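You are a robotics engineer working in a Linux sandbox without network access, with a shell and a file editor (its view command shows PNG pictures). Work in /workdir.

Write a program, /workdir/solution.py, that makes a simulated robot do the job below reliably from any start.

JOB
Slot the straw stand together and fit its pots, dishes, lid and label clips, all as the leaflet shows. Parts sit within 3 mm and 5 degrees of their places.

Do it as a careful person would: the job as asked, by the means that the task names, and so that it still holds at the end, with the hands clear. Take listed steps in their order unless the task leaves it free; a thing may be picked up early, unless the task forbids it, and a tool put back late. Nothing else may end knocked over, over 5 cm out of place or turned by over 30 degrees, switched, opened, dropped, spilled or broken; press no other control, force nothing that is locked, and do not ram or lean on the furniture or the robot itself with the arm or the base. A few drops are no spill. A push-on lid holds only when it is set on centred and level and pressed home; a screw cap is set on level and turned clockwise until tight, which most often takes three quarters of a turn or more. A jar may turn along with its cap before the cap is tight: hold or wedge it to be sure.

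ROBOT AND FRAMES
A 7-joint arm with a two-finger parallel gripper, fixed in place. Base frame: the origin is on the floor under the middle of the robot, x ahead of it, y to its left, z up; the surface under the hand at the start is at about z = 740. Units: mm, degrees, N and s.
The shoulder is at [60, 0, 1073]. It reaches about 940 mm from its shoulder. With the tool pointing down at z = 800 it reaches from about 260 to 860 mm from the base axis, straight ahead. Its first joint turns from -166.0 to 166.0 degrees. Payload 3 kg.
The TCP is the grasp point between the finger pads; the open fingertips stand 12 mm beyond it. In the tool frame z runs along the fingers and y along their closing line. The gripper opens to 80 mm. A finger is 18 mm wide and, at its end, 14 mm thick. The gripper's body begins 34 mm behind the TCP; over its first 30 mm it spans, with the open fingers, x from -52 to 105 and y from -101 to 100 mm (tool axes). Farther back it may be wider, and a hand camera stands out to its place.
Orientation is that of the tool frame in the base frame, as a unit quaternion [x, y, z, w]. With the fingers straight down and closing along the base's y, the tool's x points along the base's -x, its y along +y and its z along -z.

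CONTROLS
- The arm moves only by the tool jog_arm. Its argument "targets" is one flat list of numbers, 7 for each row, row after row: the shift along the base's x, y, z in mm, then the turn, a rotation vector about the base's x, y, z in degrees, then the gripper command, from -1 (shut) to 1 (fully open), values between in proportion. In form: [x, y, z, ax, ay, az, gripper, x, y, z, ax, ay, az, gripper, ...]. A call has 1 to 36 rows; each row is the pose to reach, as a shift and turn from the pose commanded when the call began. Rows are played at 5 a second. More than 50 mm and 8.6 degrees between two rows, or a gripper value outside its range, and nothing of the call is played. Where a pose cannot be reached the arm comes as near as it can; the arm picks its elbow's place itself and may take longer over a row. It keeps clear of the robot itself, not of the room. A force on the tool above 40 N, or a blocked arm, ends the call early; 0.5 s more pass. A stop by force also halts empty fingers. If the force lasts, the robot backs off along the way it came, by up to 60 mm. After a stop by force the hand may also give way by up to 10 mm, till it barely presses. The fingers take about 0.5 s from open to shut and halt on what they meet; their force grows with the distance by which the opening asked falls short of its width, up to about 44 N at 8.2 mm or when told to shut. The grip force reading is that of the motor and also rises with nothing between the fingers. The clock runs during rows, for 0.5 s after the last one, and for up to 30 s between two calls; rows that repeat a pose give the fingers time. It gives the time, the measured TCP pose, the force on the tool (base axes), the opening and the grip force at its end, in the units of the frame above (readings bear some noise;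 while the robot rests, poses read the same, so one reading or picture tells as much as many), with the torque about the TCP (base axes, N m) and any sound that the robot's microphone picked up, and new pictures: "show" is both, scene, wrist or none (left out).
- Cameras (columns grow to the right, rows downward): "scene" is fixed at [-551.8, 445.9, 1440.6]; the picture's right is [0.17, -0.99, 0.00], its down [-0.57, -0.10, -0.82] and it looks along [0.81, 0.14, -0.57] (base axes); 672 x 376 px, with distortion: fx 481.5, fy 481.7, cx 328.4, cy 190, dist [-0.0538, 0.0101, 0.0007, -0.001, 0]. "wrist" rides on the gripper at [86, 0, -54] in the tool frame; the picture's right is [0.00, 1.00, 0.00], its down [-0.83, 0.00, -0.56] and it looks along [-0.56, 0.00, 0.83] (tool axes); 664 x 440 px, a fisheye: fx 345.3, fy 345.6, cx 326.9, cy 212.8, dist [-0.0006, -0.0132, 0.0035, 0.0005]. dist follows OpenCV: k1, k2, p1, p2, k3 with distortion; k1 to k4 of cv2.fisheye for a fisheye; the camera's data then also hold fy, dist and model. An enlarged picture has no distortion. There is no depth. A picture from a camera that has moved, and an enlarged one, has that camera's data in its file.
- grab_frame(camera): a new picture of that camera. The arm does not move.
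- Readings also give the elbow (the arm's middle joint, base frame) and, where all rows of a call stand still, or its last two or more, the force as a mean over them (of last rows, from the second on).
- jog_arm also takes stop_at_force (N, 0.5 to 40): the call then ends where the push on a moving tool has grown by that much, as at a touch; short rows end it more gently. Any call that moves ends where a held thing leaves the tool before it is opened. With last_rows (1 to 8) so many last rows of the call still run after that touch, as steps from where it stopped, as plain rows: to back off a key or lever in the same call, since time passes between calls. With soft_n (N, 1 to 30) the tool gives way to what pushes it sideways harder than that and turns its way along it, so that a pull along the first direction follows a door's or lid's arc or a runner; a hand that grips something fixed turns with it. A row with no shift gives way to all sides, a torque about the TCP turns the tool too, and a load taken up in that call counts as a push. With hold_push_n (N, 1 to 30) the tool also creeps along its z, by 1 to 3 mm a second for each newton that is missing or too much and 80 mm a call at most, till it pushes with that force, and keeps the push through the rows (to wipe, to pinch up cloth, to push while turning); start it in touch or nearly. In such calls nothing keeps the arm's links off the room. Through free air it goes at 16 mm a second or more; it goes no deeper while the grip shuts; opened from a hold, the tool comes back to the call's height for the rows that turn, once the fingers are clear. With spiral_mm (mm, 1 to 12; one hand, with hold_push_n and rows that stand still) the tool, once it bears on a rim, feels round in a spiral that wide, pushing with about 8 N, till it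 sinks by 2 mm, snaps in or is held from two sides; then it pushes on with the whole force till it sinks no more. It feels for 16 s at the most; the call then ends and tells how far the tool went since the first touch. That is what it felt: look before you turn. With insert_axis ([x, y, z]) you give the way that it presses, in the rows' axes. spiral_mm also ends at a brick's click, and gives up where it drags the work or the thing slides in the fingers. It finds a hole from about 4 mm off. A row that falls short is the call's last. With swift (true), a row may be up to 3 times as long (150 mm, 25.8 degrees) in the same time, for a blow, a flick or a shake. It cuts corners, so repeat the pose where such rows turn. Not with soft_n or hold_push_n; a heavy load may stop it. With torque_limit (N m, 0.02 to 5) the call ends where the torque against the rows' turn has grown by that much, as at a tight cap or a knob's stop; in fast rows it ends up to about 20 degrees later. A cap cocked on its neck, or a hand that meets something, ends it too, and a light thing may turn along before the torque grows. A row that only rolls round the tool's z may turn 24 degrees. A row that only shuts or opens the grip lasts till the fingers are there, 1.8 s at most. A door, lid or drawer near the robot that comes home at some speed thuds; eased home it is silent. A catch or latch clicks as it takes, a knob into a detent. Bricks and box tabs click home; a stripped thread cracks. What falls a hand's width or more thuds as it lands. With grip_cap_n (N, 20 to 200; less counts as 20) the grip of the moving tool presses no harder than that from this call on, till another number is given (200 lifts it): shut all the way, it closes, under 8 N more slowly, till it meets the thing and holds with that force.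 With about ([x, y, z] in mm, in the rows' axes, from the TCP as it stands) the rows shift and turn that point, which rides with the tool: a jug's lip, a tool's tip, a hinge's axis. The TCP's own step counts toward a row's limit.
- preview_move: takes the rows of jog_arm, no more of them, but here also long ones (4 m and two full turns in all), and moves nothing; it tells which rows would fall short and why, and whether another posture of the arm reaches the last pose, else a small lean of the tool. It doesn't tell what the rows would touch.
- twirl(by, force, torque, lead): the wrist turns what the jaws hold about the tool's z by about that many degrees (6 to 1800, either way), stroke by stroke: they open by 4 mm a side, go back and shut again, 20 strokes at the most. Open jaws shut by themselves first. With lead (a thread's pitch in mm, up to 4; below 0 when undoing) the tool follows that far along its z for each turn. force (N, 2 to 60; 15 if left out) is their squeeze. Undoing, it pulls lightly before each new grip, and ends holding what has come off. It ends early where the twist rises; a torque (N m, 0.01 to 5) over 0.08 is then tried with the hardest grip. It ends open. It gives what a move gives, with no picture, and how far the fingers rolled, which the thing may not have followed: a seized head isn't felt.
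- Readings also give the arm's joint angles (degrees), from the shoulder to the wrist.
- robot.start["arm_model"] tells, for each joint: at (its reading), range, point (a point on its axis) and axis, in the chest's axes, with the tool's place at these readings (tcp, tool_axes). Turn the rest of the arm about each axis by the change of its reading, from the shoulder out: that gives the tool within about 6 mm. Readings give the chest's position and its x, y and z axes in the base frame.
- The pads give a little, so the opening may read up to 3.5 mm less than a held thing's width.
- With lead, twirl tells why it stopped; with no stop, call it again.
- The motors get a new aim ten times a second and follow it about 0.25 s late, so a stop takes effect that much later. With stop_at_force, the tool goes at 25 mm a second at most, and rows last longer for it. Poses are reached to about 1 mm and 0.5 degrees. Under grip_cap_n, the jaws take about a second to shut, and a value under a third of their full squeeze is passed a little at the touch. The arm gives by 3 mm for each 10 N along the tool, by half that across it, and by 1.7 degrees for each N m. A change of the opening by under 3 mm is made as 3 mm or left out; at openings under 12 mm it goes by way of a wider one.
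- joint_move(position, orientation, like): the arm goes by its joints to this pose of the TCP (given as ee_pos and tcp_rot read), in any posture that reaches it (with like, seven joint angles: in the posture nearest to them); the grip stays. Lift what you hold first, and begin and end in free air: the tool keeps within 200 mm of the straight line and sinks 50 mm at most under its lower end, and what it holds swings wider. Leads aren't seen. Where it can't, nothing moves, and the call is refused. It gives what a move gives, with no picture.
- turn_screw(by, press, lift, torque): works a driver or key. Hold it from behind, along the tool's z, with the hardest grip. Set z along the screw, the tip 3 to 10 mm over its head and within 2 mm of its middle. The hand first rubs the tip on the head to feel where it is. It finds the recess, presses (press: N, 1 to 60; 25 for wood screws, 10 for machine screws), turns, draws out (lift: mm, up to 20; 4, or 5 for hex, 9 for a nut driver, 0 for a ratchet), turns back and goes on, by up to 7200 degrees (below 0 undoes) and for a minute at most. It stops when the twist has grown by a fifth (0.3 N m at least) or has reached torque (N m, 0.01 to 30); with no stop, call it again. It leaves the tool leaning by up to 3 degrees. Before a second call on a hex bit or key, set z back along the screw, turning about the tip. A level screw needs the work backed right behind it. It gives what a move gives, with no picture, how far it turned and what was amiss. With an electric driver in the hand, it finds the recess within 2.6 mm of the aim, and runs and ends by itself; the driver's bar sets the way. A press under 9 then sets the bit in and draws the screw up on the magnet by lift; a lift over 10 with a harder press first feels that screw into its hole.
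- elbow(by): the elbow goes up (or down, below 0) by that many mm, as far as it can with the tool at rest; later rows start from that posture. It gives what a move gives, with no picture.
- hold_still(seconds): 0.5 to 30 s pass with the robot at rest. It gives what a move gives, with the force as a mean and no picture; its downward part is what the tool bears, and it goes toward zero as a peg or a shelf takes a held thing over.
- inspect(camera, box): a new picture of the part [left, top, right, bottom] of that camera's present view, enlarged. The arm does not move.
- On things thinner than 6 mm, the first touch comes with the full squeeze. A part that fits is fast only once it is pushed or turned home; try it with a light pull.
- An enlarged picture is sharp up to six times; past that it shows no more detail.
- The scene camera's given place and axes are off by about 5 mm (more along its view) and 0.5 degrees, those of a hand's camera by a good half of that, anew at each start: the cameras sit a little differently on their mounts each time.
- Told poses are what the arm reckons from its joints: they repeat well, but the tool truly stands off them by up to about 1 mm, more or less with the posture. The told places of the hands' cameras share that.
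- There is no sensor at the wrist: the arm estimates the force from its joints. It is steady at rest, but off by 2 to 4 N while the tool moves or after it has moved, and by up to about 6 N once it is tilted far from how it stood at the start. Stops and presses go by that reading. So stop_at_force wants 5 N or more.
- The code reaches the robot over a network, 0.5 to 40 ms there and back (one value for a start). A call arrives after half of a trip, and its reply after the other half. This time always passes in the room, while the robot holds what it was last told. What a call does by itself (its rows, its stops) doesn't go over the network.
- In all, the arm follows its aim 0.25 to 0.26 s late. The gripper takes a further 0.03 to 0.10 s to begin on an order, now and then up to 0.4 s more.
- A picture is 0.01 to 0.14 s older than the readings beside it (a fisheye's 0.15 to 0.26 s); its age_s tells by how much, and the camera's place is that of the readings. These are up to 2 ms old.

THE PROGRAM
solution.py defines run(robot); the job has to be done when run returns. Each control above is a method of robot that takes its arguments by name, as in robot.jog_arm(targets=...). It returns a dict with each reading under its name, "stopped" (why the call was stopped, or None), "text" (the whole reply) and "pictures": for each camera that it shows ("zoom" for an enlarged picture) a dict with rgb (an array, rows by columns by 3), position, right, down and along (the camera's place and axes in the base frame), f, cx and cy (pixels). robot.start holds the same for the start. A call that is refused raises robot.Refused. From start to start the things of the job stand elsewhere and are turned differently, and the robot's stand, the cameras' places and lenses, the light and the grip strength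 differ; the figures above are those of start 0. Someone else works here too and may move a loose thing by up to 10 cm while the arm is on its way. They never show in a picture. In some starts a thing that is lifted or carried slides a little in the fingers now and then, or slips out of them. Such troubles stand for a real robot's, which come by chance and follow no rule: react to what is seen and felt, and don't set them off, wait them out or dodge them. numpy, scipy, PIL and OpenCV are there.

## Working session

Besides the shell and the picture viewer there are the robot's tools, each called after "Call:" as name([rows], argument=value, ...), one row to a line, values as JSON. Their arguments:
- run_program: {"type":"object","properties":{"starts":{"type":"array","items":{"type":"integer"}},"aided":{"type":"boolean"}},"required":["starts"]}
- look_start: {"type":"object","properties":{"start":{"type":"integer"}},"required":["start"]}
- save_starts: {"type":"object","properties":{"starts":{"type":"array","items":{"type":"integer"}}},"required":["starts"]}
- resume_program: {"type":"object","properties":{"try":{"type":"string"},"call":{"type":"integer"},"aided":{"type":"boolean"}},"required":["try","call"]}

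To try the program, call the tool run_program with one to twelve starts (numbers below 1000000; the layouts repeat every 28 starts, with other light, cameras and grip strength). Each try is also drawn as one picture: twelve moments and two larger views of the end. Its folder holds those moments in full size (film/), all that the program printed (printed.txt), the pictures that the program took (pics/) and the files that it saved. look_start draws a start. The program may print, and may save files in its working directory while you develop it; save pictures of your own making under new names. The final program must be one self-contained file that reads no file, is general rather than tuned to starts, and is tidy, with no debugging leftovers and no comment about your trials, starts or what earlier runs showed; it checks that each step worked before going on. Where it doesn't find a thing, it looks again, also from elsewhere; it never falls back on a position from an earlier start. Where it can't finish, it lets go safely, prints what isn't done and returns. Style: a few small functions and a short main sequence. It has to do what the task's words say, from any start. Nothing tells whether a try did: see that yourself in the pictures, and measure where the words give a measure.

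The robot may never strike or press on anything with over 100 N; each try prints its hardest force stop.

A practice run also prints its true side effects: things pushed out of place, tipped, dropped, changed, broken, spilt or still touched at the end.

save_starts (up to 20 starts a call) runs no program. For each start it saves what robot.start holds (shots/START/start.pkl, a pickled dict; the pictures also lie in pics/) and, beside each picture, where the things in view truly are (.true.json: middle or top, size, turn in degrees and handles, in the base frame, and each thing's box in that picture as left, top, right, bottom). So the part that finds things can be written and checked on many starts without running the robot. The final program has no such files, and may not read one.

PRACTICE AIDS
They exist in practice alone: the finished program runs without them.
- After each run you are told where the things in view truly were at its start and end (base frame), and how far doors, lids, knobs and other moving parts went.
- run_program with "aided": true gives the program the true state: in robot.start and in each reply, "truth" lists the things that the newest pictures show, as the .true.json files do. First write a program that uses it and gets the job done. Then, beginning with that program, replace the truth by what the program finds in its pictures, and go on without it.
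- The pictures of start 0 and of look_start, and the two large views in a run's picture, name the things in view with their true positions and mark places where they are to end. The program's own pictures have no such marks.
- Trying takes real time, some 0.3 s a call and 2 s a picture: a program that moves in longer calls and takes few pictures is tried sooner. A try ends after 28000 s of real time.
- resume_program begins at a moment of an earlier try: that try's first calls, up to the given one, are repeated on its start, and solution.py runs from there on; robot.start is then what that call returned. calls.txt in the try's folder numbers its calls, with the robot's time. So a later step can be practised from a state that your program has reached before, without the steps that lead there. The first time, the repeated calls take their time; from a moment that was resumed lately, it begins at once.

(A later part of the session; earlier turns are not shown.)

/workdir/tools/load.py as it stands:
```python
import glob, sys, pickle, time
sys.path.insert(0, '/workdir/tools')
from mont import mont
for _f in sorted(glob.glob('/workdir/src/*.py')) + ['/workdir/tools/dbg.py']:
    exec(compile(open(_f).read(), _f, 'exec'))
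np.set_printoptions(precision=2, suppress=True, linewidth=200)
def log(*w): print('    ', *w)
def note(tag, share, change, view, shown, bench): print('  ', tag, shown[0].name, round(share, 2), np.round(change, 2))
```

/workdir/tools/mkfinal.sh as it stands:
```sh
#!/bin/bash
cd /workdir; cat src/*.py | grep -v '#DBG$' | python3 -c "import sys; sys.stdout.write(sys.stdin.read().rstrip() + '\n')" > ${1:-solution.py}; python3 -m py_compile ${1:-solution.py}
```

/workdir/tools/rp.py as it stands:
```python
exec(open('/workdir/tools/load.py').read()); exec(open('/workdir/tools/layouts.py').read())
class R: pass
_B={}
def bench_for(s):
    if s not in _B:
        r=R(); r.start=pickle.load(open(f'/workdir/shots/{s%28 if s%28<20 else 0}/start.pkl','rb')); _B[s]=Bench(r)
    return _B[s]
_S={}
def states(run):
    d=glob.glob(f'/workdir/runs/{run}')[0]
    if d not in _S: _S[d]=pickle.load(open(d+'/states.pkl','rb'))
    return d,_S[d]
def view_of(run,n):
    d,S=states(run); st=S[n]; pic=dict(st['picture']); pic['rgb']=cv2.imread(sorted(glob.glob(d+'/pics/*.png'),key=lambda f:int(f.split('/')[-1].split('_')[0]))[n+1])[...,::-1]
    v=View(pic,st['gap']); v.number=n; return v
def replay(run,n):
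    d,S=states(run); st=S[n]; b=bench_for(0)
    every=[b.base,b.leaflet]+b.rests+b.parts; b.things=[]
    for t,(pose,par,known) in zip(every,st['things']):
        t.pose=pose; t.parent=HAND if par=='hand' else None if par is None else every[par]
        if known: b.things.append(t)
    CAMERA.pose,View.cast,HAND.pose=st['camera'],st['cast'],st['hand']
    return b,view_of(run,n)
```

Call:
run_program(starts=[20,21,22,23,24,25,26,27,1003,2014], aided=false)

```text
start 20: the program ran to its end; ended at 687 s after 351 calls; force stops 0; side effects: none; picture: runs/028_start20/film.png
truly, at the start (base frame, mm): stand base middle [721.0, 444.0, 749.0], turned -112.0 degrees; cross panel middle [470.0, 652.0, 798.0], turned -66.0 degrees; low slotted board middle [808.0, 188.0, 766.0], turned -38.0 degrees; cross panel middle [491.0, 604.0, 798.0], turned -66.0 degrees; medium slotted board middle [840.0, 229.0, 781.0], turned -38.0 degrees; cross panel middle [513.0, 557.0, 798.0], turned -66.0 degrees; tall slotted board middle [873.0, 270.0, 808.0], turned -38.0 degrees; green straw pot middle [414.0, 446.0, 790.0], turned -31.0 degrees; sugar dish middle [626.0, 269.0, 763.0], turned -45.0 degrees; green label clip middle [347.0, 552.0, 757.0], turned 73.0 degrees; yellow straw pot middle [220.0, 569.0, 790.0], turned 61.0 degrees; sugar dish middle [698.0, 83.0, 763.0], turned 129.0 degrees; yellow label clip middle [395.0, 715.0, 757.0], turned 64.0 degrees; dish lid middle [422.0, 315.0, 754.0], turned -47.0 degrees
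truly, at the end (base frame, mm): stand base middle [684.0, 423.0, 749.0], turned -113.0 degrees; cross panel middle [684.0, 423.0, 798.0], turned -113.0 degrees; low slotted board middle [634.0, 444.0, 776.0], turned 67.0 degrees; cross panel middle [717.0, 500.0, 798.0], turned -113.0 degrees; medium slotted board middle [677.0, 426.0, 791.0], turned 67.0 degrees; cross panel middle [651.0, 346.0, 798.0], turned -113.0 degrees; tall slotted board middle [733.0, 402.0, 818.0], turned 67.0 degrees; green straw pot middle [721.0, 453.0, 808.0], turned 67.0 degrees; sugar dish middle [673.0, 474.0, 781.0], turned -113.0 degrees; green label clip middle [750.0, 440.0, 883.0], turned -113.0 degrees; yellow straw pot middle [688.0, 376.0, 808.0], turned 67.0 degrees; sugar dish middle [638.0, 397.0, 781.0], turned 67.0 degrees; yellow label clip middle [717.0, 363.0, 883.0], turned 67.0 degrees; dish lid middle [673.0, 474.0, 811.0], turned 67.0 degrees; board rest middle [840.0, 229.0, 751.0], turned -38.0 degrees
The stand is built.

start 21: the program ran to its end; ended at 739 s after 384 calls; force stops 0; side effects: none; picture: runs/028_start21/film.png
truly, at the start (base frame, mm): stand base middle [471.0, 549.0, 749.0], turned 49.0 degrees; cross panel middle [271.0, 677.0, 798.0], turned -45.0 degrees; low slotted board middle [678.0, 232.0, 766.0], turned -32.0 degrees; cross panel middle [308.0, 640.0, 798.0], turned -45.0 degrees; medium slotted board middle [706.0, 276.0, 781.0], turned -32.0 degrees; cross panel middle [344.0, 603.0, 798.0], turned -45.0 degrees; tall slotted board middle [733.0, 321.0, 808.0], turned -32.0 degrees; green straw pot middle [228.0, 464.0, 790.0], turned 152.0 degrees; sugar dish middle [583.0, 354.0, 763.0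], turned 38.0 degrees; green label clip middle [184.0, 547.0, 757.0], turned -125.0 degrees; yellow straw pot middle [259.0, 796.0, 790.0], turned -55.0 degrees; sugar dish middle [571.0, 205.0, 763.0], turned 100.0 degrees; yellow label clip middle [99.0, 612.0, 757.0], turned 30.0 degrees; dish lid middle [375.0, 330.0, 754.0], turned 149.0 degrees; board rest middle [706.0, 276.0, 751.0], turned -32.0 degrees
truly, at the end (base frame, mm): stand base middle [475.0, 548.0, 749.0], turned 49.0 degrees; cross panel middle [474.0, 547.0, 798.0], turned -131.0 degrees; low slotted board middle [434.0, 583.0, 776.0], turned -131.0 degrees; cross panel middle [530.0, 611.0, 798.0], turned -131.0 degrees; medium slotted board middle [469.0, 553.0, 791.0], turned 49.0 degrees; cross panel middle [419.0, 484.0, 798.0], turned -131.0 degrees; tall slotted board middle [515.0, 512.0, 818.0], turned -131.0 degrees; green straw pot middle [519.0, 564.0, 808.0], turned 49.0 degrees; sugar dish middle [423.0, 537.0, 781.0], turned -131.0 degrees; green label clip middle [543.0, 544.0, 883.0], turned 49.0 degrees; yellow straw pot middle [464.0, 501.0, 808.0], turned 49.0 degrees; sugar dish middle [478.0, 598.0, 781.0], turned -131.0 degrees; yellow label clip middle [487.0, 480.0, 883.0], turned -131.0 degrees; dish lid middle [478.0, 598.0, 811.0], turned 49.0 degrees; panel rest middle [308.0, 640.0, 751.0], turned 45.0 degrees; board rest middle [706.0, 277.0, 751.0], turned -32.0 degrees
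dish: it is not where it was
The stand is built.

start 22: the program ran to its end; ended at 914 s after 480 calls; force stops 0; side effects: none; picture: runs/028_start22/film.png
truly, at the start (base frame, mm): stand base middle [503.0, 326.0, 749.0], turned -50.0 degrees; cross panel middle [352.0, 576.0, 798.0], turned -43.0 degrees; low slotted board middle [673.0, 73.0, 766.0], turned -29.0 degrees; cross panel middle [390.0, 541.0, 798.0], turned -43.0 degrees; medium slotted board middle [698.0, 119.0, 781.0], turned -29.0 degrees; cross panel middle [428.0, 505.0, 798.0], turned -43.0 degrees; tall slotted board middle [723.0, 164.0, 808.0], turned -29.0 degrees; green straw pot middle [378.0, 241.0, 790.0], turned 146.0 degrees; sugar dish middle [514.0, 97.0, 763.0], turned 148.0 degrees; green label clip middle [177.0, 478.0, 757.0], turned -31.0 degrees; yellow straw pot middle [248.0, 413.0, 790.0], turned 4.0 degrees; sugar dish middle [607.0, -4.0, 763.0], turned -24.0 degrees; yellow label clip middle [336.0, 697.0, 757.0], turned 19.0 degrees; dish lid middle [581.0, 502.0, 754.0], turned -176.0 degrees
truly, at the end (base frame, mm): stand base middle [500.0, 322.0, 749.0], turned -49.0 degrees; cross panel middle [500.0, 322.0, 798.0], turned 131.0 degrees; low slotted board middle [541.0, 358.0, 776.0], turned 131.0 degrees; cross panel middle [555.0, 258.0, 798.0], turned 131.0 degrees; medium slotted board middle [506.0, 328.0, 791.0], turned 131.0 degrees; cross panel middle [445.0, 386.0, 798.0], turned 131.0 degrees; tall slotted board middle [459.0, 287.0, 818.0], turned 131.0 degrees; green straw pot middle [510.0, 276.0, 808.0], turned -49.0 degrees; sugar dish middle [496.0, 375.0, 781.0], turned 130.0 degrees; green label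 clip middle [485.0, 256.0, 883.0], turned -49.0 degrees; yellow straw pot middle [455.0, 339.0, 808.0], turned 130.0 degrees; yellow label clip middle [432.0, 319.0, 883.0], turned 131.0 degrees; dish lid middle [551.0, 311.0, 811.0], turned -50.0 degrees; panel rest middle [390.0, 540.0, 751.0], turned 47.0 degrees
panel: stopped in row 13: the held thing left the tool; the commanded pose is now the measured one
panel: stopped in row 22: the held thing left the tool; the commanded pose is now the measured one
The stand is built.

start 23: the program ran to its end; ended at 725 s after 389 calls; force stops 0; side effects: none; picture: runs/028_start23/film.png
truly, at the start (base frame, mm): stand base middle [623.0, 113.0, 749.0], turned 95.0 degrees; cross panel middle [569.0, 412.0, 798.0], turned -64.0 degrees; low slotted board middle [533.0, -175.0, 766.0], turned -103.0 degrees; cross panel middle [591.0, 365.0, 798.0], turned -64.0 degrees; medium slotted board middle [584.0, -187.0, 781.0], turned -103.0 degrees; cross panel middle [614.0, 318.0, 798.0], turned -64.0 degrees; tall slotted board middle [635.0, -199.0, 808.0], turned -103.0 degrees; green straw pot middle [378.0, 115.0, 790.0], turned 102.0 degrees; sugar dish middle [485.0, -14.0, 763.0], turned 120.0 degrees; green label clip middle [665.0, 523.0, 757.0], turned 121.0 degrees; yellow straw pot middle [448.0, 529.0, 790.0], turned 66.0 degrees; sugar dish middle [430.0, -200.0, 763.0], turned 28.0 degrees; yellow label clip middle [471.0, 285.0, 757.0], turned 83.0 degrees; dish lid middle [470.0, 133.0, 754.0], turned 162.0 degrees; board rest middle [584.0, -187.0, 751.0], turned -103.0 degrees
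truly, at the end (base frame, mm): stand base middle [620.0, 113.0, 749.0], turned 95.0 degrees; cross panel middle [621.0, 113.0, 798.0], turned -85.0 degrees; low slotted board middle [567.0, 108.0, 776.0], turned -85.0 degrees; cross panel middle [613.0, 197.0, 798.0], turned -85.0 degrees; medium slotted board middle [613.0, 112.0, 791.0], turned -85.0 degrees; cross panel middle [628.0, 29.0, 798.0], turned -85.0 degrees; tall slotted board middle [674.0, 118.0, 818.0], turned -85.0 degrees; green straw pot middle [639.0, 157.0, 808.0], turned -84.0 degrees; sugar dish middle [586.0, 153.0, 781.0], turned -85.0 degrees; green label clip middle [671.0, 159.0, 883.0], turned -85.0 degrees; yellow straw pot middle [647.0, 73.0, 808.0], turned 95.0 degrees; sugar dish middle [593.0, 68.0, 781.0], turned -85.0 degrees; yellow label clip middle [678.0, 76.0, 883.0], turned -85.0 degrees; dish lid middle [586.0, 152.0, 811.0], turned 95.0 degrees; board rest middle [584.0, -187.0, 751.0], turned -103.0 degrees; panel rest middle [591.0, 365.0, 751.0], turned 26.0 degrees
lid: stopped in row 4: the held thing left the tool; the commanded pose is now the measured one
The stand is built.

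start 24: the program ran to its end; ended at 654 s after 351 calls; force stops 0; side effects: none; picture: runs/028_start24/film.png
truly, at the start (base frame, mm): stand base middle [651.0, 293.0, 749.0], turned -56.0 degrees; cross panel middle [406.0, 515.0, 798.0], turned -12.0 degrees; low slotted board middle [880.0, 130.0, 766.0], turned -18.0 degrees; cross panel middle [457.0, 505.0, 798.0], turned -12.0 degrees; medium slotted board middle [896.0, 179.0, 781.0], turned -18.0 degrees; cross panel middle [508.0, 495.0, 798.0], turned -12.0 degrees; tall slotted board middle [913.0, 229.0, 808.0], turned -18.0 degrees; green straw pot middle [249.0, 483.0, 790.0], turned -155.0 degrees; sugar dish middle [591.0, 124.0, 763.0], turned 163.0 degrees; green label clip middle [296.0, 576.0, 757.0], turned 48.0 degrees; yellow straw pot middle [353.0, 345.0, 790.0], turned 26.0 degrees; sugar dish middle [716.0, 40.0, 763.0], turned 98.0 degrees; yellow label clip middle [691.0, 473.0, 757.0], turned -32.0 degrees; dish lid middle [469.0, 262.0, 754.0], turned -26.0 degrees; panel rest middle [457.0, 505.0, 751.0], turned 78.0 degrees
truly, at the end (base frame, mm): stand base middle [646.0, 291.0, 749.0], turned -56.0 degrees; cross panel middle [646.0, 292.0, 798.0], turned 124.0 degrees; low slotted board middle [691.0, 322.0, 776.0], turned 124.0 degrees; cross panel middle [694.0, 222.0, 798.0], turned 124.0 degrees; medium slotted board middle [653.0, 296.0, 791.0], turned -56.0 degrees; cross panel middle [599.0, 361.0, 798.0], turned 124.0 degrees; tall slotted board middle [602.0, 261.0, 818.0], turned 124.0 degrees; green straw pot middle [651.0, 244.0, 808.0], turned 124.0 degrees; sugar dish middle [648.0, 344.0, 781.0], turned -56.0 degrees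; green label clip middle [626.0, 227.0, 883.0], turned 124.0 degrees; yellow straw pot middle [604.0, 314.0, 808.0], turned 124.0 degrees; yellow label clip middle [578.0, 297.0, 883.0], turned -56.0 degrees; dish lid middle [695.0, 275.0, 811.0], turned -56.0 degrees; panel rest middle [457.0, 505.0, 751.0], turned 78.0 degrees
The stand is built.

start 25: the program ran to its end; ended at 892 s after 485 calls; force stops 0; side effects: none; picture: runs/028_start25/film.png
truly, at the start (base frame, mm): stand base middle [435.0, 460.0, 749.0], turned -51.0 degrees; cross panel middle [239.0, 699.0, 798.0], turned -43.0 degrees; low slotted board middle [666.0, 301.0, 766.0], turned -59.0 degrees; cross panel middle [277.0, 663.0, 798.0], turned -43.0 degrees; medium slotted board middle [710.0, 327.0, 781.0], turned -59.0 degrees; cross panel middle [315.0, 628.0, 798.0], turned -43.0 degrees; tall slotted board middle [755.0, 354.0, 808.0], turned -59.0 degrees; green straw pot middle [318.0, 802.0, 790.0], turned 137.0 degrees; sugar dish middle [522.0, 587.0, 763.0], turned 155.0 degrees; green label clip middle [64.0, 656.0, 757.0], turned -165.0 degrees; yellow straw pot middle [147.0, 610.0, 790.0], turned 94.0 degrees; sugar dish middle [549.0, 280.0, 763.0], turned -166.0 degrees; yellow label clip middle [102.0, 731.0, 757.0], turned 43.0 degrees; dish lid middle [278.0, 434.0, 754.0], turned -45.0 degrees; board rest middle [710.0, 327.0, 751.0], turned -59.0 degrees
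truly, at the end (base frame, mm): stand base middle [432.0, 458.0, 749.0], turned -51.0 degrees; cross panel middle [432.0, 458.0, 798.0], turned -51.0 degrees; low slotted board middle [390.0, 425.0, 776.0], turned -51.0 degrees; cross panel middle [380.0, 524.0, 798.0], turned -51.0 degrees; medium slotted board middle [426.0, 453.0, 791.0], turned -51.0 degrees; cross panel middle [485.0, 393.0, 798.0], turned -51.0 degrees; tall slotted board middle [474.0, 492.0, 818.0], turned -51.0 degrees; green straw pot middle [423.0, 506.0, 808.0], turned 128.0 degrees; sugar dish middle [433.0, 406.0, 781.0], turned -51.0 degrees; green label clip middle [448.0, 525.0, 883.0], turned -51.0 degrees; yellow straw pot middle [477.0, 439.0, 808.0], turned 129.0 degrees; sugar dish middle [382.0, 471.0, 781.0], turned -51.0 degrees; yellow label clip middle [501.0, 459.0, 883.0], turned -51.0 degrees; dish lid middle [381.0, 472.0, 811.0], turned -51.0 degrees; board rest middle [710.0, 328.0, 751.0], turned -59.0 degrees; panel rest middle [277.0, 663.0, 751.0], turned 47.0 degrees
panel: stopped in row 15: the held thing left the tool; the commanded pose is now the measured one
green pot: the fingers missed it
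The stand is built.

start 26: the program ran to its end; ended at 824 s after 365 calls; force stops 0; side effects: none; picture: runs/028_start26/film.png
truly, at the start (base frame, mm): stand base middle [568.0, 520.0, 749.0], turned -130.0 degrees; cross panel middle [422.0, 715.0, 798.0], turned -41.0 degrees; low slotted board middle [730.0, 283.0, 766.0], turned -70.0 degrees; cross panel middle [461.0, 681.0, 798.0], turned -41.0 degrees; medium slotted board middle [779.0, 300.0, 781.0], turned -70.0 degrees; cross panel middle [500.0, 647.0, 798.0], turned -41.0 degrees; tall slotted board middle [827.0, 318.0, 808.0], turned -70.0 degrees; green straw pot middle [224.0, 652.0, 790.0], turned -49.0 degrees; sugar dish middle [480.0, 329.0, 763.0], turned 7.0 degrees; green label clip middle [242.0, 491.0, 757.0], turned 112.0 degrees; yellow straw pot middle [146.0, 601.0, 790.0], turned -5.0 degrees; sugar dish middle [659.0, 182.0, 763.0], turned -64.0 degrees; yellow label clip middle [371.0, 546.0, 757.0], turned -77.0 degrees; dish lid middle [343.0, 427.0, 754.0], turned -66.0 degrees; board rest middle [779.0, 300.0, 751.0], turned -70.0 degrees
truly, at the end (base frame, mm): stand base middle [538.0, 492.0, 749.0], turned -130.0 degrees; cross panel middle [538.0, 492.0, 798.0], turned 50.0 degrees; low slotted board middle [730.0, 283.0, 766.0], turned -70.0 degrees; cross panel middle [526.0, 710.0, 795.0], turned -46.0 degrees; medium slotted board middle [779.0, 300.0, 781.0], turned -70.0 degrees; cross panel middle [502.0, 646.0, 798.0], turned -42.0 degrees; tall slotted board middle [827.0, 318.0, 808.0], turned -70.0 degrees; green straw pot middle [224.0, 652.0, 790.0], turned -49.0 degrees; sugar dish middle [480.0, 329.0, 763.0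], turned 7.0 degrees; green label clip middle [242.0, 491.0, 757.0], turned 112.0 degrees; yellow straw pot middle [146.0, 601.0, 790.0], turned -5.0 degrees; sugar dish middle [659.0, 182.0, 763.0], turned -64.0 degrees; yellow label clip middle [371.0, 546.0, 757.0], turned -77.0 degrees; dish lid middle [343.0, 427.0, 754.0], turned -66.0 degrees; panel rest middle [461.0, 682.0, 751.0], turned 48.0 degrees; leaflet middle [532.0, 945.0, 873.0], turned -38.0 degrees
panel: stopped in row 4: the held thing left the tool; the commanded pose is now the measured one
panel: stopped in row 5: the held thing left the tool; the commanded pose is now the measured one
panel: the hand can't get at it
panel: it can't be slid free
panel: the hand can't get at it
panel: it can't be slid free
panel: the hand can't get at it
panel: it can't be slid free
panel: the hand can't get at it
panel: it can't be slid free
panel: the hand can't get at it
panel: it can't be slid free
Stopped: the panel could not be placed. Not fitted: panel, panel, tall board, medium board, low board, green pot, yellow pot, dish, dish, lid, green clip, yellow clip

start 27: the program ran to its end; ended at 696 s after 355 calls; force stops 0; side effects: none; picture: runs/028_start27/film.png
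truly, at the start (base frame, mm): stand base middle [481.0, 573.0, 749.0], turned -145.0 degrees; cross panel middle [252.0, 703.0, 798.0], turned -50.0 degrees; low slotted board middle [580.0, 326.0, 766.0], turned -29.0 degrees; cross panel middle [286.0, 663.0, 798.0], turned -50.0 degrees; medium slotted board middle [605.0, 371.0, 781.0], turned -29.0 degrees; cross panel middle [320.0, 624.0, 798.0], turned -50.0 degrees; tall slotted board middle [631.0, 417.0, 808.0], turned -29.0 degrees; green straw pot middle [179.0, 591.0, 790.0], turned -46.0 degrees; sugar dish middle [440.0, 281.0, 763.0], turned 21.0 degrees; green label clip middle [79.0, 677.0, 757.0], turned 41.0 degrees; yellow straw pot middle [-52.0, 799.0, 790.0], turned 9.0 degrees; sugar dish middle [297.0, 449.0, 763.0], turned 130.0 degrees; yellow label clip middle [399.0, 725.0, 757.0], turned 78.0 degrees; dish lid middle [400.0, 396.0, 754.0], turned -77.0 degrees; board rest middle [605.0, 371.0, 751.0], turned -29.0 degrees
truly, at the end (base frame, mm): stand base middle [486.0, 567.0, 749.0], turned -146.0 degrees; cross panel middle [486.0, 567.0, 798.0], turned -145.0 degrees; low slotted board middle [455.0, 612.0, 776.0], turned 35.0 degrees; cross panel middle [555.0, 615.0, 798.0], turned -145.0 degrees; medium slotted board middle [481.0, 574.0, 791.0], turned -146.0 degrees; cross panel middle [416.0, 520.0, 798.0], turned -145.0 degrees; tall slotted board middle [516.0, 523.0, 818.0], turned -146.0 degrees; green straw pot middle [533.0, 571.0, 808.0], turned -145.0 degrees; sugar dish middle [433.0, 570.0, 781.0], turned 35.0 degrees; green label clip middle [551.0, 546.0, 883.0], turned -146.0 degrees; yellow straw pot middle [463.0, 525.0, 808.0], turned -146.0 degrees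; sugar dish middle [502.0, 617.0, 781.0], turned -145.0 degrees; yellow label clip middle [481.0, 498.0, 883.0], turned -146.0 degrees; dish lid middle [502.0, 617.0, 811.0], turned -146.0 degrees; board rest middle [605.0, 371.0, 751.0], turned -29.0 degrees; panel rest middle [286.0, 663.0, 751.0], turned 40.0 degrees
The stand is built.

start 1003: the program ran to its end; ended at 612 s after 335 calls; force stops 0; side effects: none; picture: runs/028_start1003/film.png
truly, at the start (base frame, mm): stand base middle [623.0, 113.0, 749.0], turned 95.0 degrees; cross panel middle [569.0, 412.0, 798.0], turned -64.0 degrees; low slotted board middle [533.0, -175.0, 766.0], turned -103.0 degrees; cross panel middle [591.0, 365.0, 798.0], turned -64.0 degrees; medium slotted board middle [584.0, -187.0, 781.0], turned -103.0 degrees; cross panel middle [614.0, 318.0, 798.0], turned -64.0 degrees; tall slotted board middle [635.0, -199.0, 808.0], turned -103.0 degrees; green straw pot middle [378.0, 115.0, 790.0], turned 102.0 degrees; sugar dish middle [485.0, -14.0, 763.0], turned 120.0 degrees; green label clip middle [665.0, 523.0, 757.0], turned 121.0 degrees; yellow straw pot middle [448.0, 529.0, 790.0], turned 66.0 degrees; sugar dish middle [430.0, -200.0, 763.0], turned 28.0 degrees; yellow label clip middle [471.0, 285.0, 757.0], turned 83.0 degrees; dish lid middle [470.0, 133.0, 754.0], turned 162.0 degrees
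truly, at the end (base frame, mm): stand base middle [620.0, 113.0, 749.0], turned 95.0 degrees; cross panel middle [621.0, 114.0, 798.0], turned -85.0 degrees; low slotted board middle [566.0, 109.0, 776.0], turned -85.0 degrees; cross panel middle [613.0, 198.0, 798.0], turned -85.0 degrees; medium slotted board middle [612.0, 113.0, 791.0], turned -85.0 degrees; cross panel middle [628.0, 30.0, 798.0], turned -85.0 degrees; tall slotted board middle [674.0, 119.0, 818.0], turned -85.0 degrees; green straw pot middle [639.0, 157.0, 808.0], turned -85.0 degrees; sugar dish middle [593.0, 68.0, 781.0], turned -85.0 degrees; green label clip middle [670.0, 160.0, 883.0], turned -85.0 degrees; yellow straw pot middle [647.0, 73.0, 808.0], turned -85.0 degrees; sugar dish middle [586.0, 154.0, 781.0], turned -85.0 degrees; yellow label clip middle [678.0, 76.0, 883.0], turned -85.0 degrees; dish lid middle [586.0, 154.0, 811.0], turned 95.0 degrees; board rest middle [584.0, -187.0, 751.0], turned -103.0 degrees; panel rest middle [591.0, 365.0, 751.0], turned 26.0 degrees
The stand is built.

start 2014: the program ran to its end; ended at 761 s after 365 calls; force stops 0; side effects: none; picture: runs/028_start2014/film.png
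truly, at the start (base frame, mm): stand base middle [568.0, 520.0, 749.0], turned -130.0 degrees; cross panel middle [422.0, 715.0, 798.0], turned -41.0 degrees; low slotted board middle [730.0, 283.0, 766.0], turned -70.0 degrees; cross panel middle [461.0, 681.0, 798.0], turned -41.0 degrees; medium slotted board middle [779.0, 300.0, 781.0], turned -70.0 degrees; cross panel middle [500.0, 647.0, 798.0], turned -41.0 degrees; tall slotted board middle [827.0, 318.0, 808.0], turned -70.0 degrees; green straw pot middle [224.0, 652.0, 790.0], turned -49.0 degrees; sugar dish middle [480.0, 329.0, 763.0], turned 7.0 degrees; green label clip middle [242.0, 491.0, 757.0], turned 112.0 degrees; yellow straw pot middle [146.0, 601.0, 790.0], turned -5.0 degrees; sugar dish middle [659.0, 182.0, 763.0], turned -64.0 degrees; yellow label clip middle [371.0, 546.0, 757.0], turned -77.0 degrees; dish lid middle [343.0, 427.0, 754.0], turned -66.0 degrees
truly, at the end (base frame, mm): stand base middle [536.0, 494.0, 749.0], turned -130.0 degrees; cross panel middle [536.0, 495.0, 798.0], turned -130.0 degrees; low slotted board middle [781.0, 244.0, 766.0], turned -45.0 degrees; cross panel middle [590.0, 559.0, 798.0], turned -130.0 degrees; medium slotted board middle [819.0, 279.0, 781.0], turned -45.0 degrees; cross panel middle [481.0, 430.0, 798.0], turned -130.0 degrees; tall slotted board middle [858.0, 319.0, 808.0], turned -46.0 degrees; green straw pot middle [224.0, 652.0, 790.0], turned -49.0 degrees; sugar dish middle [480.0, 329.0, 763.0], turned 7.0 degrees; green label clip middle [242.0, 491.0, 757.0], turned 112.0 degrees; yellow straw pot middle [146.0, 601.0, 790.0], turned -5.0 degrees; sugar dish middle [659.0, 182.0, 763.0], turned -64.0 degrees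; yellow label clip middle [371.0, 546.0, 757.0], turned -77.0 degrees; dish lid middle [343.0, 427.0, 754.0], turned -66.0 degrees; panel rest middle [461.0, 681.0, 751.0], turned 49.0 degrees
tall board: the hand can't get at it
tall board: the tall board is not to be seen
tall board: the tall board is not to be seen
tall board: the tall board is not to be seen
tall board: the tall board is not to be seen
tall board: the tall board is not to be seen
tall board: the tall board is not to be seen
Stopped: the tall board could not be placed. Not fitted: tall board, medium board, low board, green pot, yellow pot, dish, dish, lid, green clip, yellow clip
```

```bash
cd /workdir; ls runs | tail -12; ls runs/028_start2014 runs/028_start2014/film; ls runs/028_start2014/pics | wc -l; cat runs/028_start2014/printed.txt | head -30; diff <(tools/mkfinal.sh /tmp/now.py; cat /tmp/now.py) solution.py && echo same; cp solution.py /tmp/solution_028.py
```

```text
026_start99
027_start86
028_start1003
028_start20
028_start2014
028_start21
028_start22
028_start23
028_start24
028_start25
028_start26
028_start27
runs/028_start2014:
calls.txt
film
film.png
pics
printed.txt
solution.py

runs/028_start2014/film:
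00_0s.png
01_24s.png
02_75s.png
03_134s.png
04_174s.png
05_215s.png
06_262s.png
07_331s.png
08_412s.png
09_509s.png
10_630s.png
11_761s.png
196
tall board: the hand can't get at it
tall board: the tall board is not to be seen
tall board: the tall board is not to be seen
tall board: the tall board is not to be seen
tall board: the tall board is not to be seen
tall board: the tall board is not to be seen
tall board: the tall board is not to be seen
Stopped: the tall board could not be placed. Not fitted: tall board, medium board, low board, green pot, yellow pot, dish, dish, lid, green clip, yellow clip
same
```

View /workdir/runs/028_start2014/film.png

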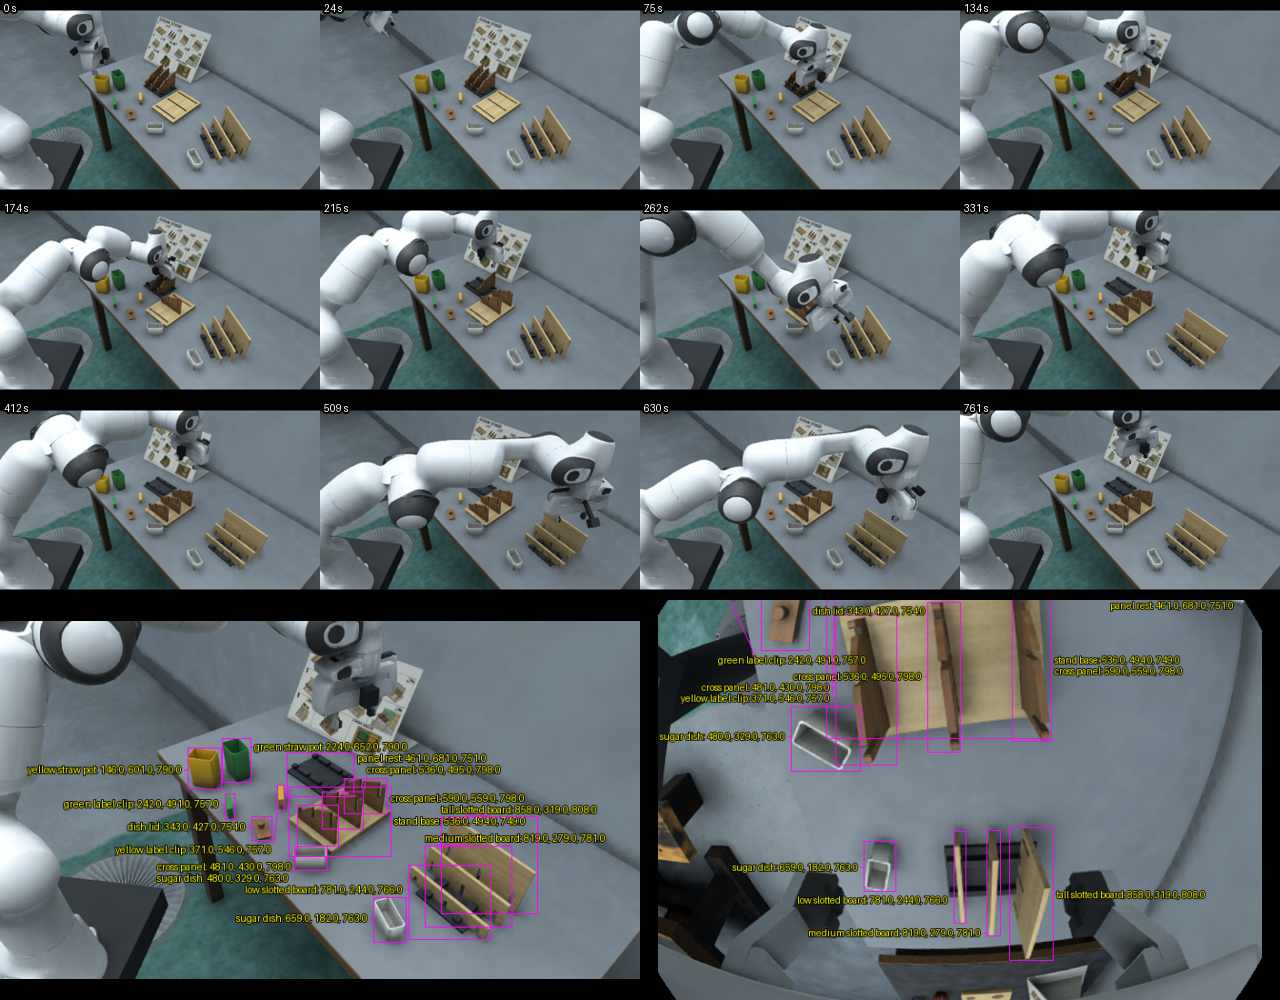

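View /workdir/runs/028_start26/film.png

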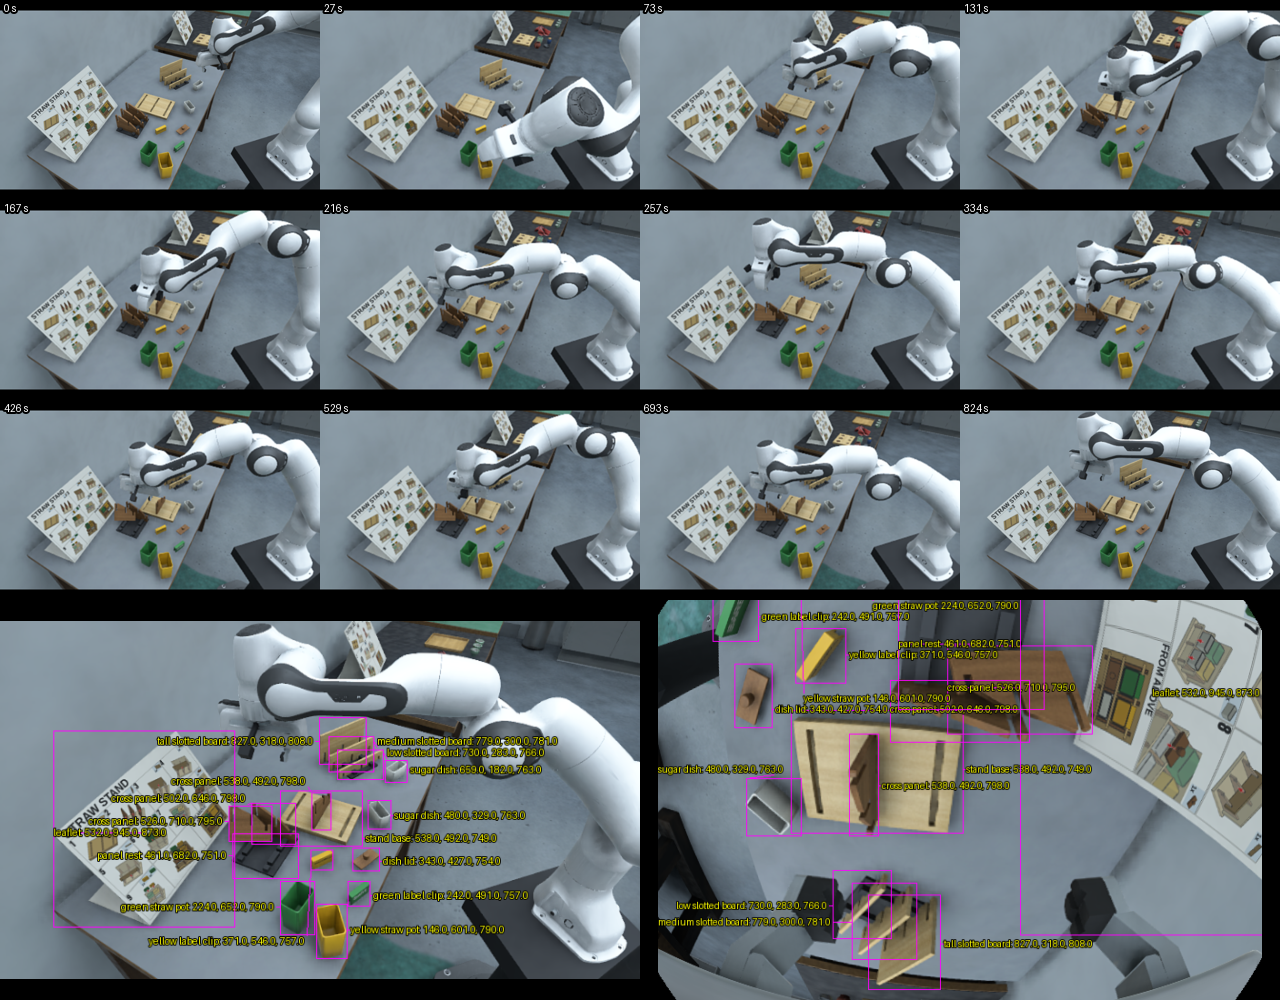

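```bash
cd /workdir && cat tools/ev.py | head -60; cat /tmp/t2.py | head -50; cat tools/layouts.py | head -30; cat tools/judge.py
```

```text
exec(open('/workdir/tools/rp.py').read())
import re
INV={v:k for k,v in NAMES.items()}
def ops(run):
    d,S=states(run); out=[]
    for l in open(d+'/printed.txt'):
        m=re.match(r' +(\d+) (measured|in hand|stand|checked) ([a-z ]+) (\d\.\d+) ',l)
        if m and int(m[1]) in S: out.append((int(m[1]),m[2],m[3],float(m[4])))
    return out
def truth_err(run,n,t):
    c=middle_of(t); W=t.world()
    L=[x for x in states(run)[1][n]['truth'] or [] if x['name']==INV[t.name]]
    if not L: return np.full(5,np.nan)
    x=min(L,key=lambda x:norm(x['centre']-c))
    e=(c-x['centre'])@W[:3,:3]
    return np.r_[e,(heading(W[:,0])-x['yaw']-90*(t.name=='panel')+90)%180-90,np.degrees(np.arccos(min(W[2,2],1)))-x['tilt']]
def target(b,op,name):
    if op=='stand': return b.base
    if op=='in hand': return [p for p in b.parts if p.parent is HAND][0]
    return min((p for p in b.parts if p.name==name),key=lambda p:norm((middle_of(p)-HAND.pose[:3,3])[:2]) if op=='measured' else -b.parts.index(p)*(p.parent is b.base))

_T={}
def table_of(run,b0):
    if run not in _T:
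        r=R(); r.start=pickle.load(open('/workdir/shots/%d/start.pkl'%(int(run.split('start')[1])%28),'rb')); hp=HAND.pose; bearing=Bench(r).bearing; HAND.pose=hp
        n0=min(states(run)[1]); _T[run]=table_outline([view_of(run,n) for n in range(n0,n0+7)],corners_of(*b0.things),bearing)
    return _T[run]
exec(open('/workdir/tools/ev.py').read())
def scene(run,n,k=3):
    d,S=states(run); first=min(j for j in S if all(t[2] for t in S[j]['things'])); b,_=replay(run,first); table=table_of(run,b)
    b,v=replay(run,n); b.table=table; return b,b.parts[k]
def plan_view(b,extra=(),dots=()):
    im=np.full((700,700,3),255,np.uint8); P=lambda p:np.rint(np.c_[350-(p[:,1]-c[1])*.8,350-(p[:,0]-c[0])*.8]).astype(np.int32)
    c=middle_of(b.parts[3]); cv2.polylines(im,[P(b.table[:,0])],True,(0,0,0))
    for t in b.things: cv2.polylines(im,[cv2.convexHull(P(corners_of(t)))],True,(0,0,255) if t is b.parts[3] else (120,120,120))
    for pts,col in extra: cv2.polylines(im,[cv2.convexHull(P(pts))],True,col)
    for p,col in dots: cv2.circle(im,tuple(P(p[None])[0].tolist()),2,col,-1)
    cv2.circle(im,tuple(P(SHOULDER[None])[0].tolist()),20,(0,0,0)); return im
if __name__=='__main__' and len(sys.argv)==1:
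  ims=[]
  for run,n in (('022_start72',62),('022_start70',95)):
    d,S=states(run); n=min(j for j in S if j>=n and S[j]['things'][7][2]) if run.endswith('72') else 88
    b,p=scene(run,n)
    if run.endswith('70'):
        p.pose=frame(578,272,740,-2)@p.stances[2][0]
    wedges=[g for g in p.rescues if g.normal is not None and (p.world()@g.pose)[2,2]<-0.5]; dots=[]
    t0=time.time()
    for s in spots_round(np.zeros(2),300,20):
        pose=frame(*s)@p.world(); ok=any(hand_cost(p,g,pose,b.others(p))<np.inf for g in wedges); free=clearance(p.shape,raised(pose,4),b.others(p))>0
        dots.append((middle_of(p)+np.r_[s,0],(0,160,0) if ok and free else (255,200,0) if ok else (200,200,255) if not free else (0,0,255)))
    print(time.time()-t0,len(wedges)); ims.append(plan_view(b,dots=dots))
  mont(ims,2,'/tmp/m.png')
import json
NAMES={'cross panel':'panel','tall slotted board':'tall board','medium slotted board':'medium board','low slotted board':'low board','green straw pot':'green pot','yellow straw pot':'yellow pot','sugar dish':'dish','dish lid':'lid','green label clip':'green clip','yellow label clip':'yellow clip','stand base':'base','panel rest':'panel rest','board rest':'board rest','leaflet':'leaflet'}
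def truth_poses(items):
    out={}
    seen=set()
    for t in items:
        if t['name'] not in NAMES: continue
        k=(t['name'],tuple(t['centre']))
        if k in seen: continue
        seen.add(k); n=NAMES[t['name']]
        out.setdefault(n,[]).append(frame(*t['centre'][:2],t['foot_top_z'][0],t['yaw']+(90 if n=='panel' else 0)))
    if 'panel rest' not in out and len(out.get('panel',[]))==3: out['panel rest']=[frame(*np.mean([p[:2,3] for p in out['panel']],0),740,heading(out['panel'][0][:,0]))]
    if 'board rest' not in out and 'medium board' in out: out['board rest']=[frame(z=-8)@out['medium board'][0]]
    return out
def layout(s):
    items=[]
    for f in glob.glob(f'/workdir/shots/{s}/pics/*.true.json'):
        J=json.load(open(f)); items+=J if isinstance(J,list) else J.get('things',J)
    return truth_poses(items)


def judge(things):
    """things: (name, centre, yaw, tilt). Offsets of each part from its place, in the frame of the true base."""
    places = {'cross panel': [(x, 0, 798) for x in (0, -84, 84)], 'tall slotted board': [(0, 54, 818)], 'medium slotted board': [(0, -8, 791)],
              'low slotted board': [(0, -54, 776)], 'green straw pot': [(-42, 23, 808)], 'yellow straw pot': [(42, 23, 808)],
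              'sugar dish': [(-42, -31, 781), (42, -31, 781)], 'dish lid': [(-42, -31, 810.5)], 'green label clip': [(-42, 54, 883)], 'yellow label clip': [(42, 54, 883)]}
    base = [t for t in things if t[0] == 'stand base']
    if not base: return 'NO BASE'
    best = None
    for flip in (0, 180):
        a = np.radians(base[0][2] + flip); R = np.array([[np.cos(a), np.sin(a), 0], [-np.sin(a), np.cos(a), 0], [0, 0, 1]]); rows = []
        for name, centre, yaw, tilt in things:
            if name in places:
                local = R @ (np.array(centre) - [*base[0][1][:2], 0]); off = min((local - p for p in places[name]), key=np.linalg.norm)
                rows.append((round(float(np.linalg.norm(off)), 1), name, off.round(1).tolist(), abs((yaw - base[0][2] + 90) % 180 - 90), tilt))
        if best is None or sum(r[0] for r in rows) < sum(r[0] for r in best): best = rows
    worst = max(best)
    return 'listed %d/13 worst %.1f mm (%s %s) turn %.0f tilt %.0f' % (len(best), worst[0], worst[1], worst[2], max(r[3] for r in best), max(r[4] for r in best))
```

Call:
save_starts(starts=[20,21,22,23,24,25,26,27])

```text
shots/20: start.pkl, pics/000_scene.true.json, pics/000_wrist.true.json
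shots/21: start.pkl, pics/000_scene.true.json, pics/000_wrist.true.json
shots/22: start.pkl, pics/000_scene.true.json, pics/000_wrist.true.json
shots/23: start.pkl, pics/000_scene.true.json, pics/000_wrist.true.json
shots/24: start.pkl, pics/000_scene.true.json, pics/000_wrist.true.json
shots/25: start.pkl, pics/000_scene.true.json, pics/000_wrist.true.json
shots/26: start.pkl, pics/000_scene.true.json, pics/000_wrist.true.json
shots/27: start.pkl, pics/000_scene.true.json, pics/000_wrist.true.json
```

```bash
cd /workdir && ls runs/028_start26/pics | sed -n '60,100p' | tr '\n' ' '; cat tools/rp.py | head -50; cat tools/mont.py | head -20
```

```text
133_wrist.png 137_zoom.json 137_zoom.png 146_wrist.json 146_wrist.png 150_wrist.json 150_wrist.png 155_wrist.json 155_wrist.png 159_wrist.json 159_wrist.png 163_zoom.json 163_zoom.png 167_zoom.json 167_zoom.png 172_zoom.json 172_zoom.png 176_zoom.json 176_zoom.png 181_wrist.json 181_wrist.png 185_wrist.json 185_wrist.png 190_wrist.json 190_wrist.png 194_wrist.json 194_wrist.png 198_wrist.json 198_wrist.png 202_wrist.json 202_wrist.png 205_wrist.json 205_wrist.png 208_wrist.json 208_wrist.png 211_wrist.json 211_wrist.png 214_wrist.json 214_wrist.png 217_wrist.json 217_wrist.png exec(open('/workdir/tools/load.py').read()); exec(open('/workdir/tools/layouts.py').read())
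class R: pass
_B={}
def bench_for(s):
    if s not in _B:
        r=R(); r.start=pickle.load(open(f'/workdir/shots/{s%28 if s%28<20 else 0}/start.pkl','rb')); _B[s]=Bench(r)
    return _B[s]
_S={}
def states(run):
    d=glob.glob(f'/workdir/runs/{run}')[0]
    if d not in _S: _S[d]=pickle.load(open(d+'/states.pkl','rb'))
    return d,_S[d]
def view_of(run,n):
    d,S=states(run); st=S[n]; pic=dict(st['picture']); pic['rgb']=cv2.imread(sorted(glob.glob(d+'/pics/*.png'),key=lambda f:int(f.split('/')[-1].split('_')[0]))[n+1])[...,::-1]
    v=View(pic,st['gap']); v.number=n; return v
def replay(run,n):
    d,S=states(run); st=S[n]; b=bench_for(0)
    every=[b.base,b.leaflet]+b.rests+b.parts; b.things=[]
    for t,(pose,par,known) in zip(every,st['things']):
        t.pose=pose; t.parent=HAND if par=='hand' else None if par is None else every[par]
        if known: b.things.append(t)
    CAMERA.pose,View.cast,HAND.pose=st['camera'],st['cast'],st['hand']
    return b,view_of(run,n)
import sys, cv2, numpy as np
def mont(files, cols, out, scale=1):
    ims=[cv2.imread(f) if isinstance(f,str) else f for f in files]
    h=max(i.shape[0] for i in ims); w=max(i.shape[1] for i in ims)
    rows=(len(ims)+cols-1)//cols
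    M=np.zeros((rows*h,cols*w,3),np.uint8)
    for k,i in enumerate(ims):
        M[k//cols*h:k//cols*h+i.shape[0],k%cols*w:k%cols*w+i.shape[1]]=i
    if scale!=1: M=cv2.resize(M,None,fx=scale,fy=scale,interpolation=cv2.INTER_AREA if scale<1 else cv2.INTER_CUBIC)
    cv2.imwrite(out,M)
if __name__=='__main__':
    mont(sys.argv[3:],int(sys.argv[2]),sys.argv[1])
```

```bash
cd /workdir && P=runs/028_start26/pics; python3 tools/mont.py /tmp/m.png 3 $P/163_zoom.png $P/167_zoom.png $P/172_zoom.png $P/176_zoom.png $P/146_wrist.png $P/155_wrist.png && python3 -c "
import cv2; im=cv2.imread('/tmp/m.png'); print(im.shape); s=1300/im.shape[1]; cv2.imwrite('/tmp/m.png',cv2.resize(im,None,fx=s,fy=s,interpolation=cv2.INTER_AREA))"
```

```text
(1328, 1992, 3)
```

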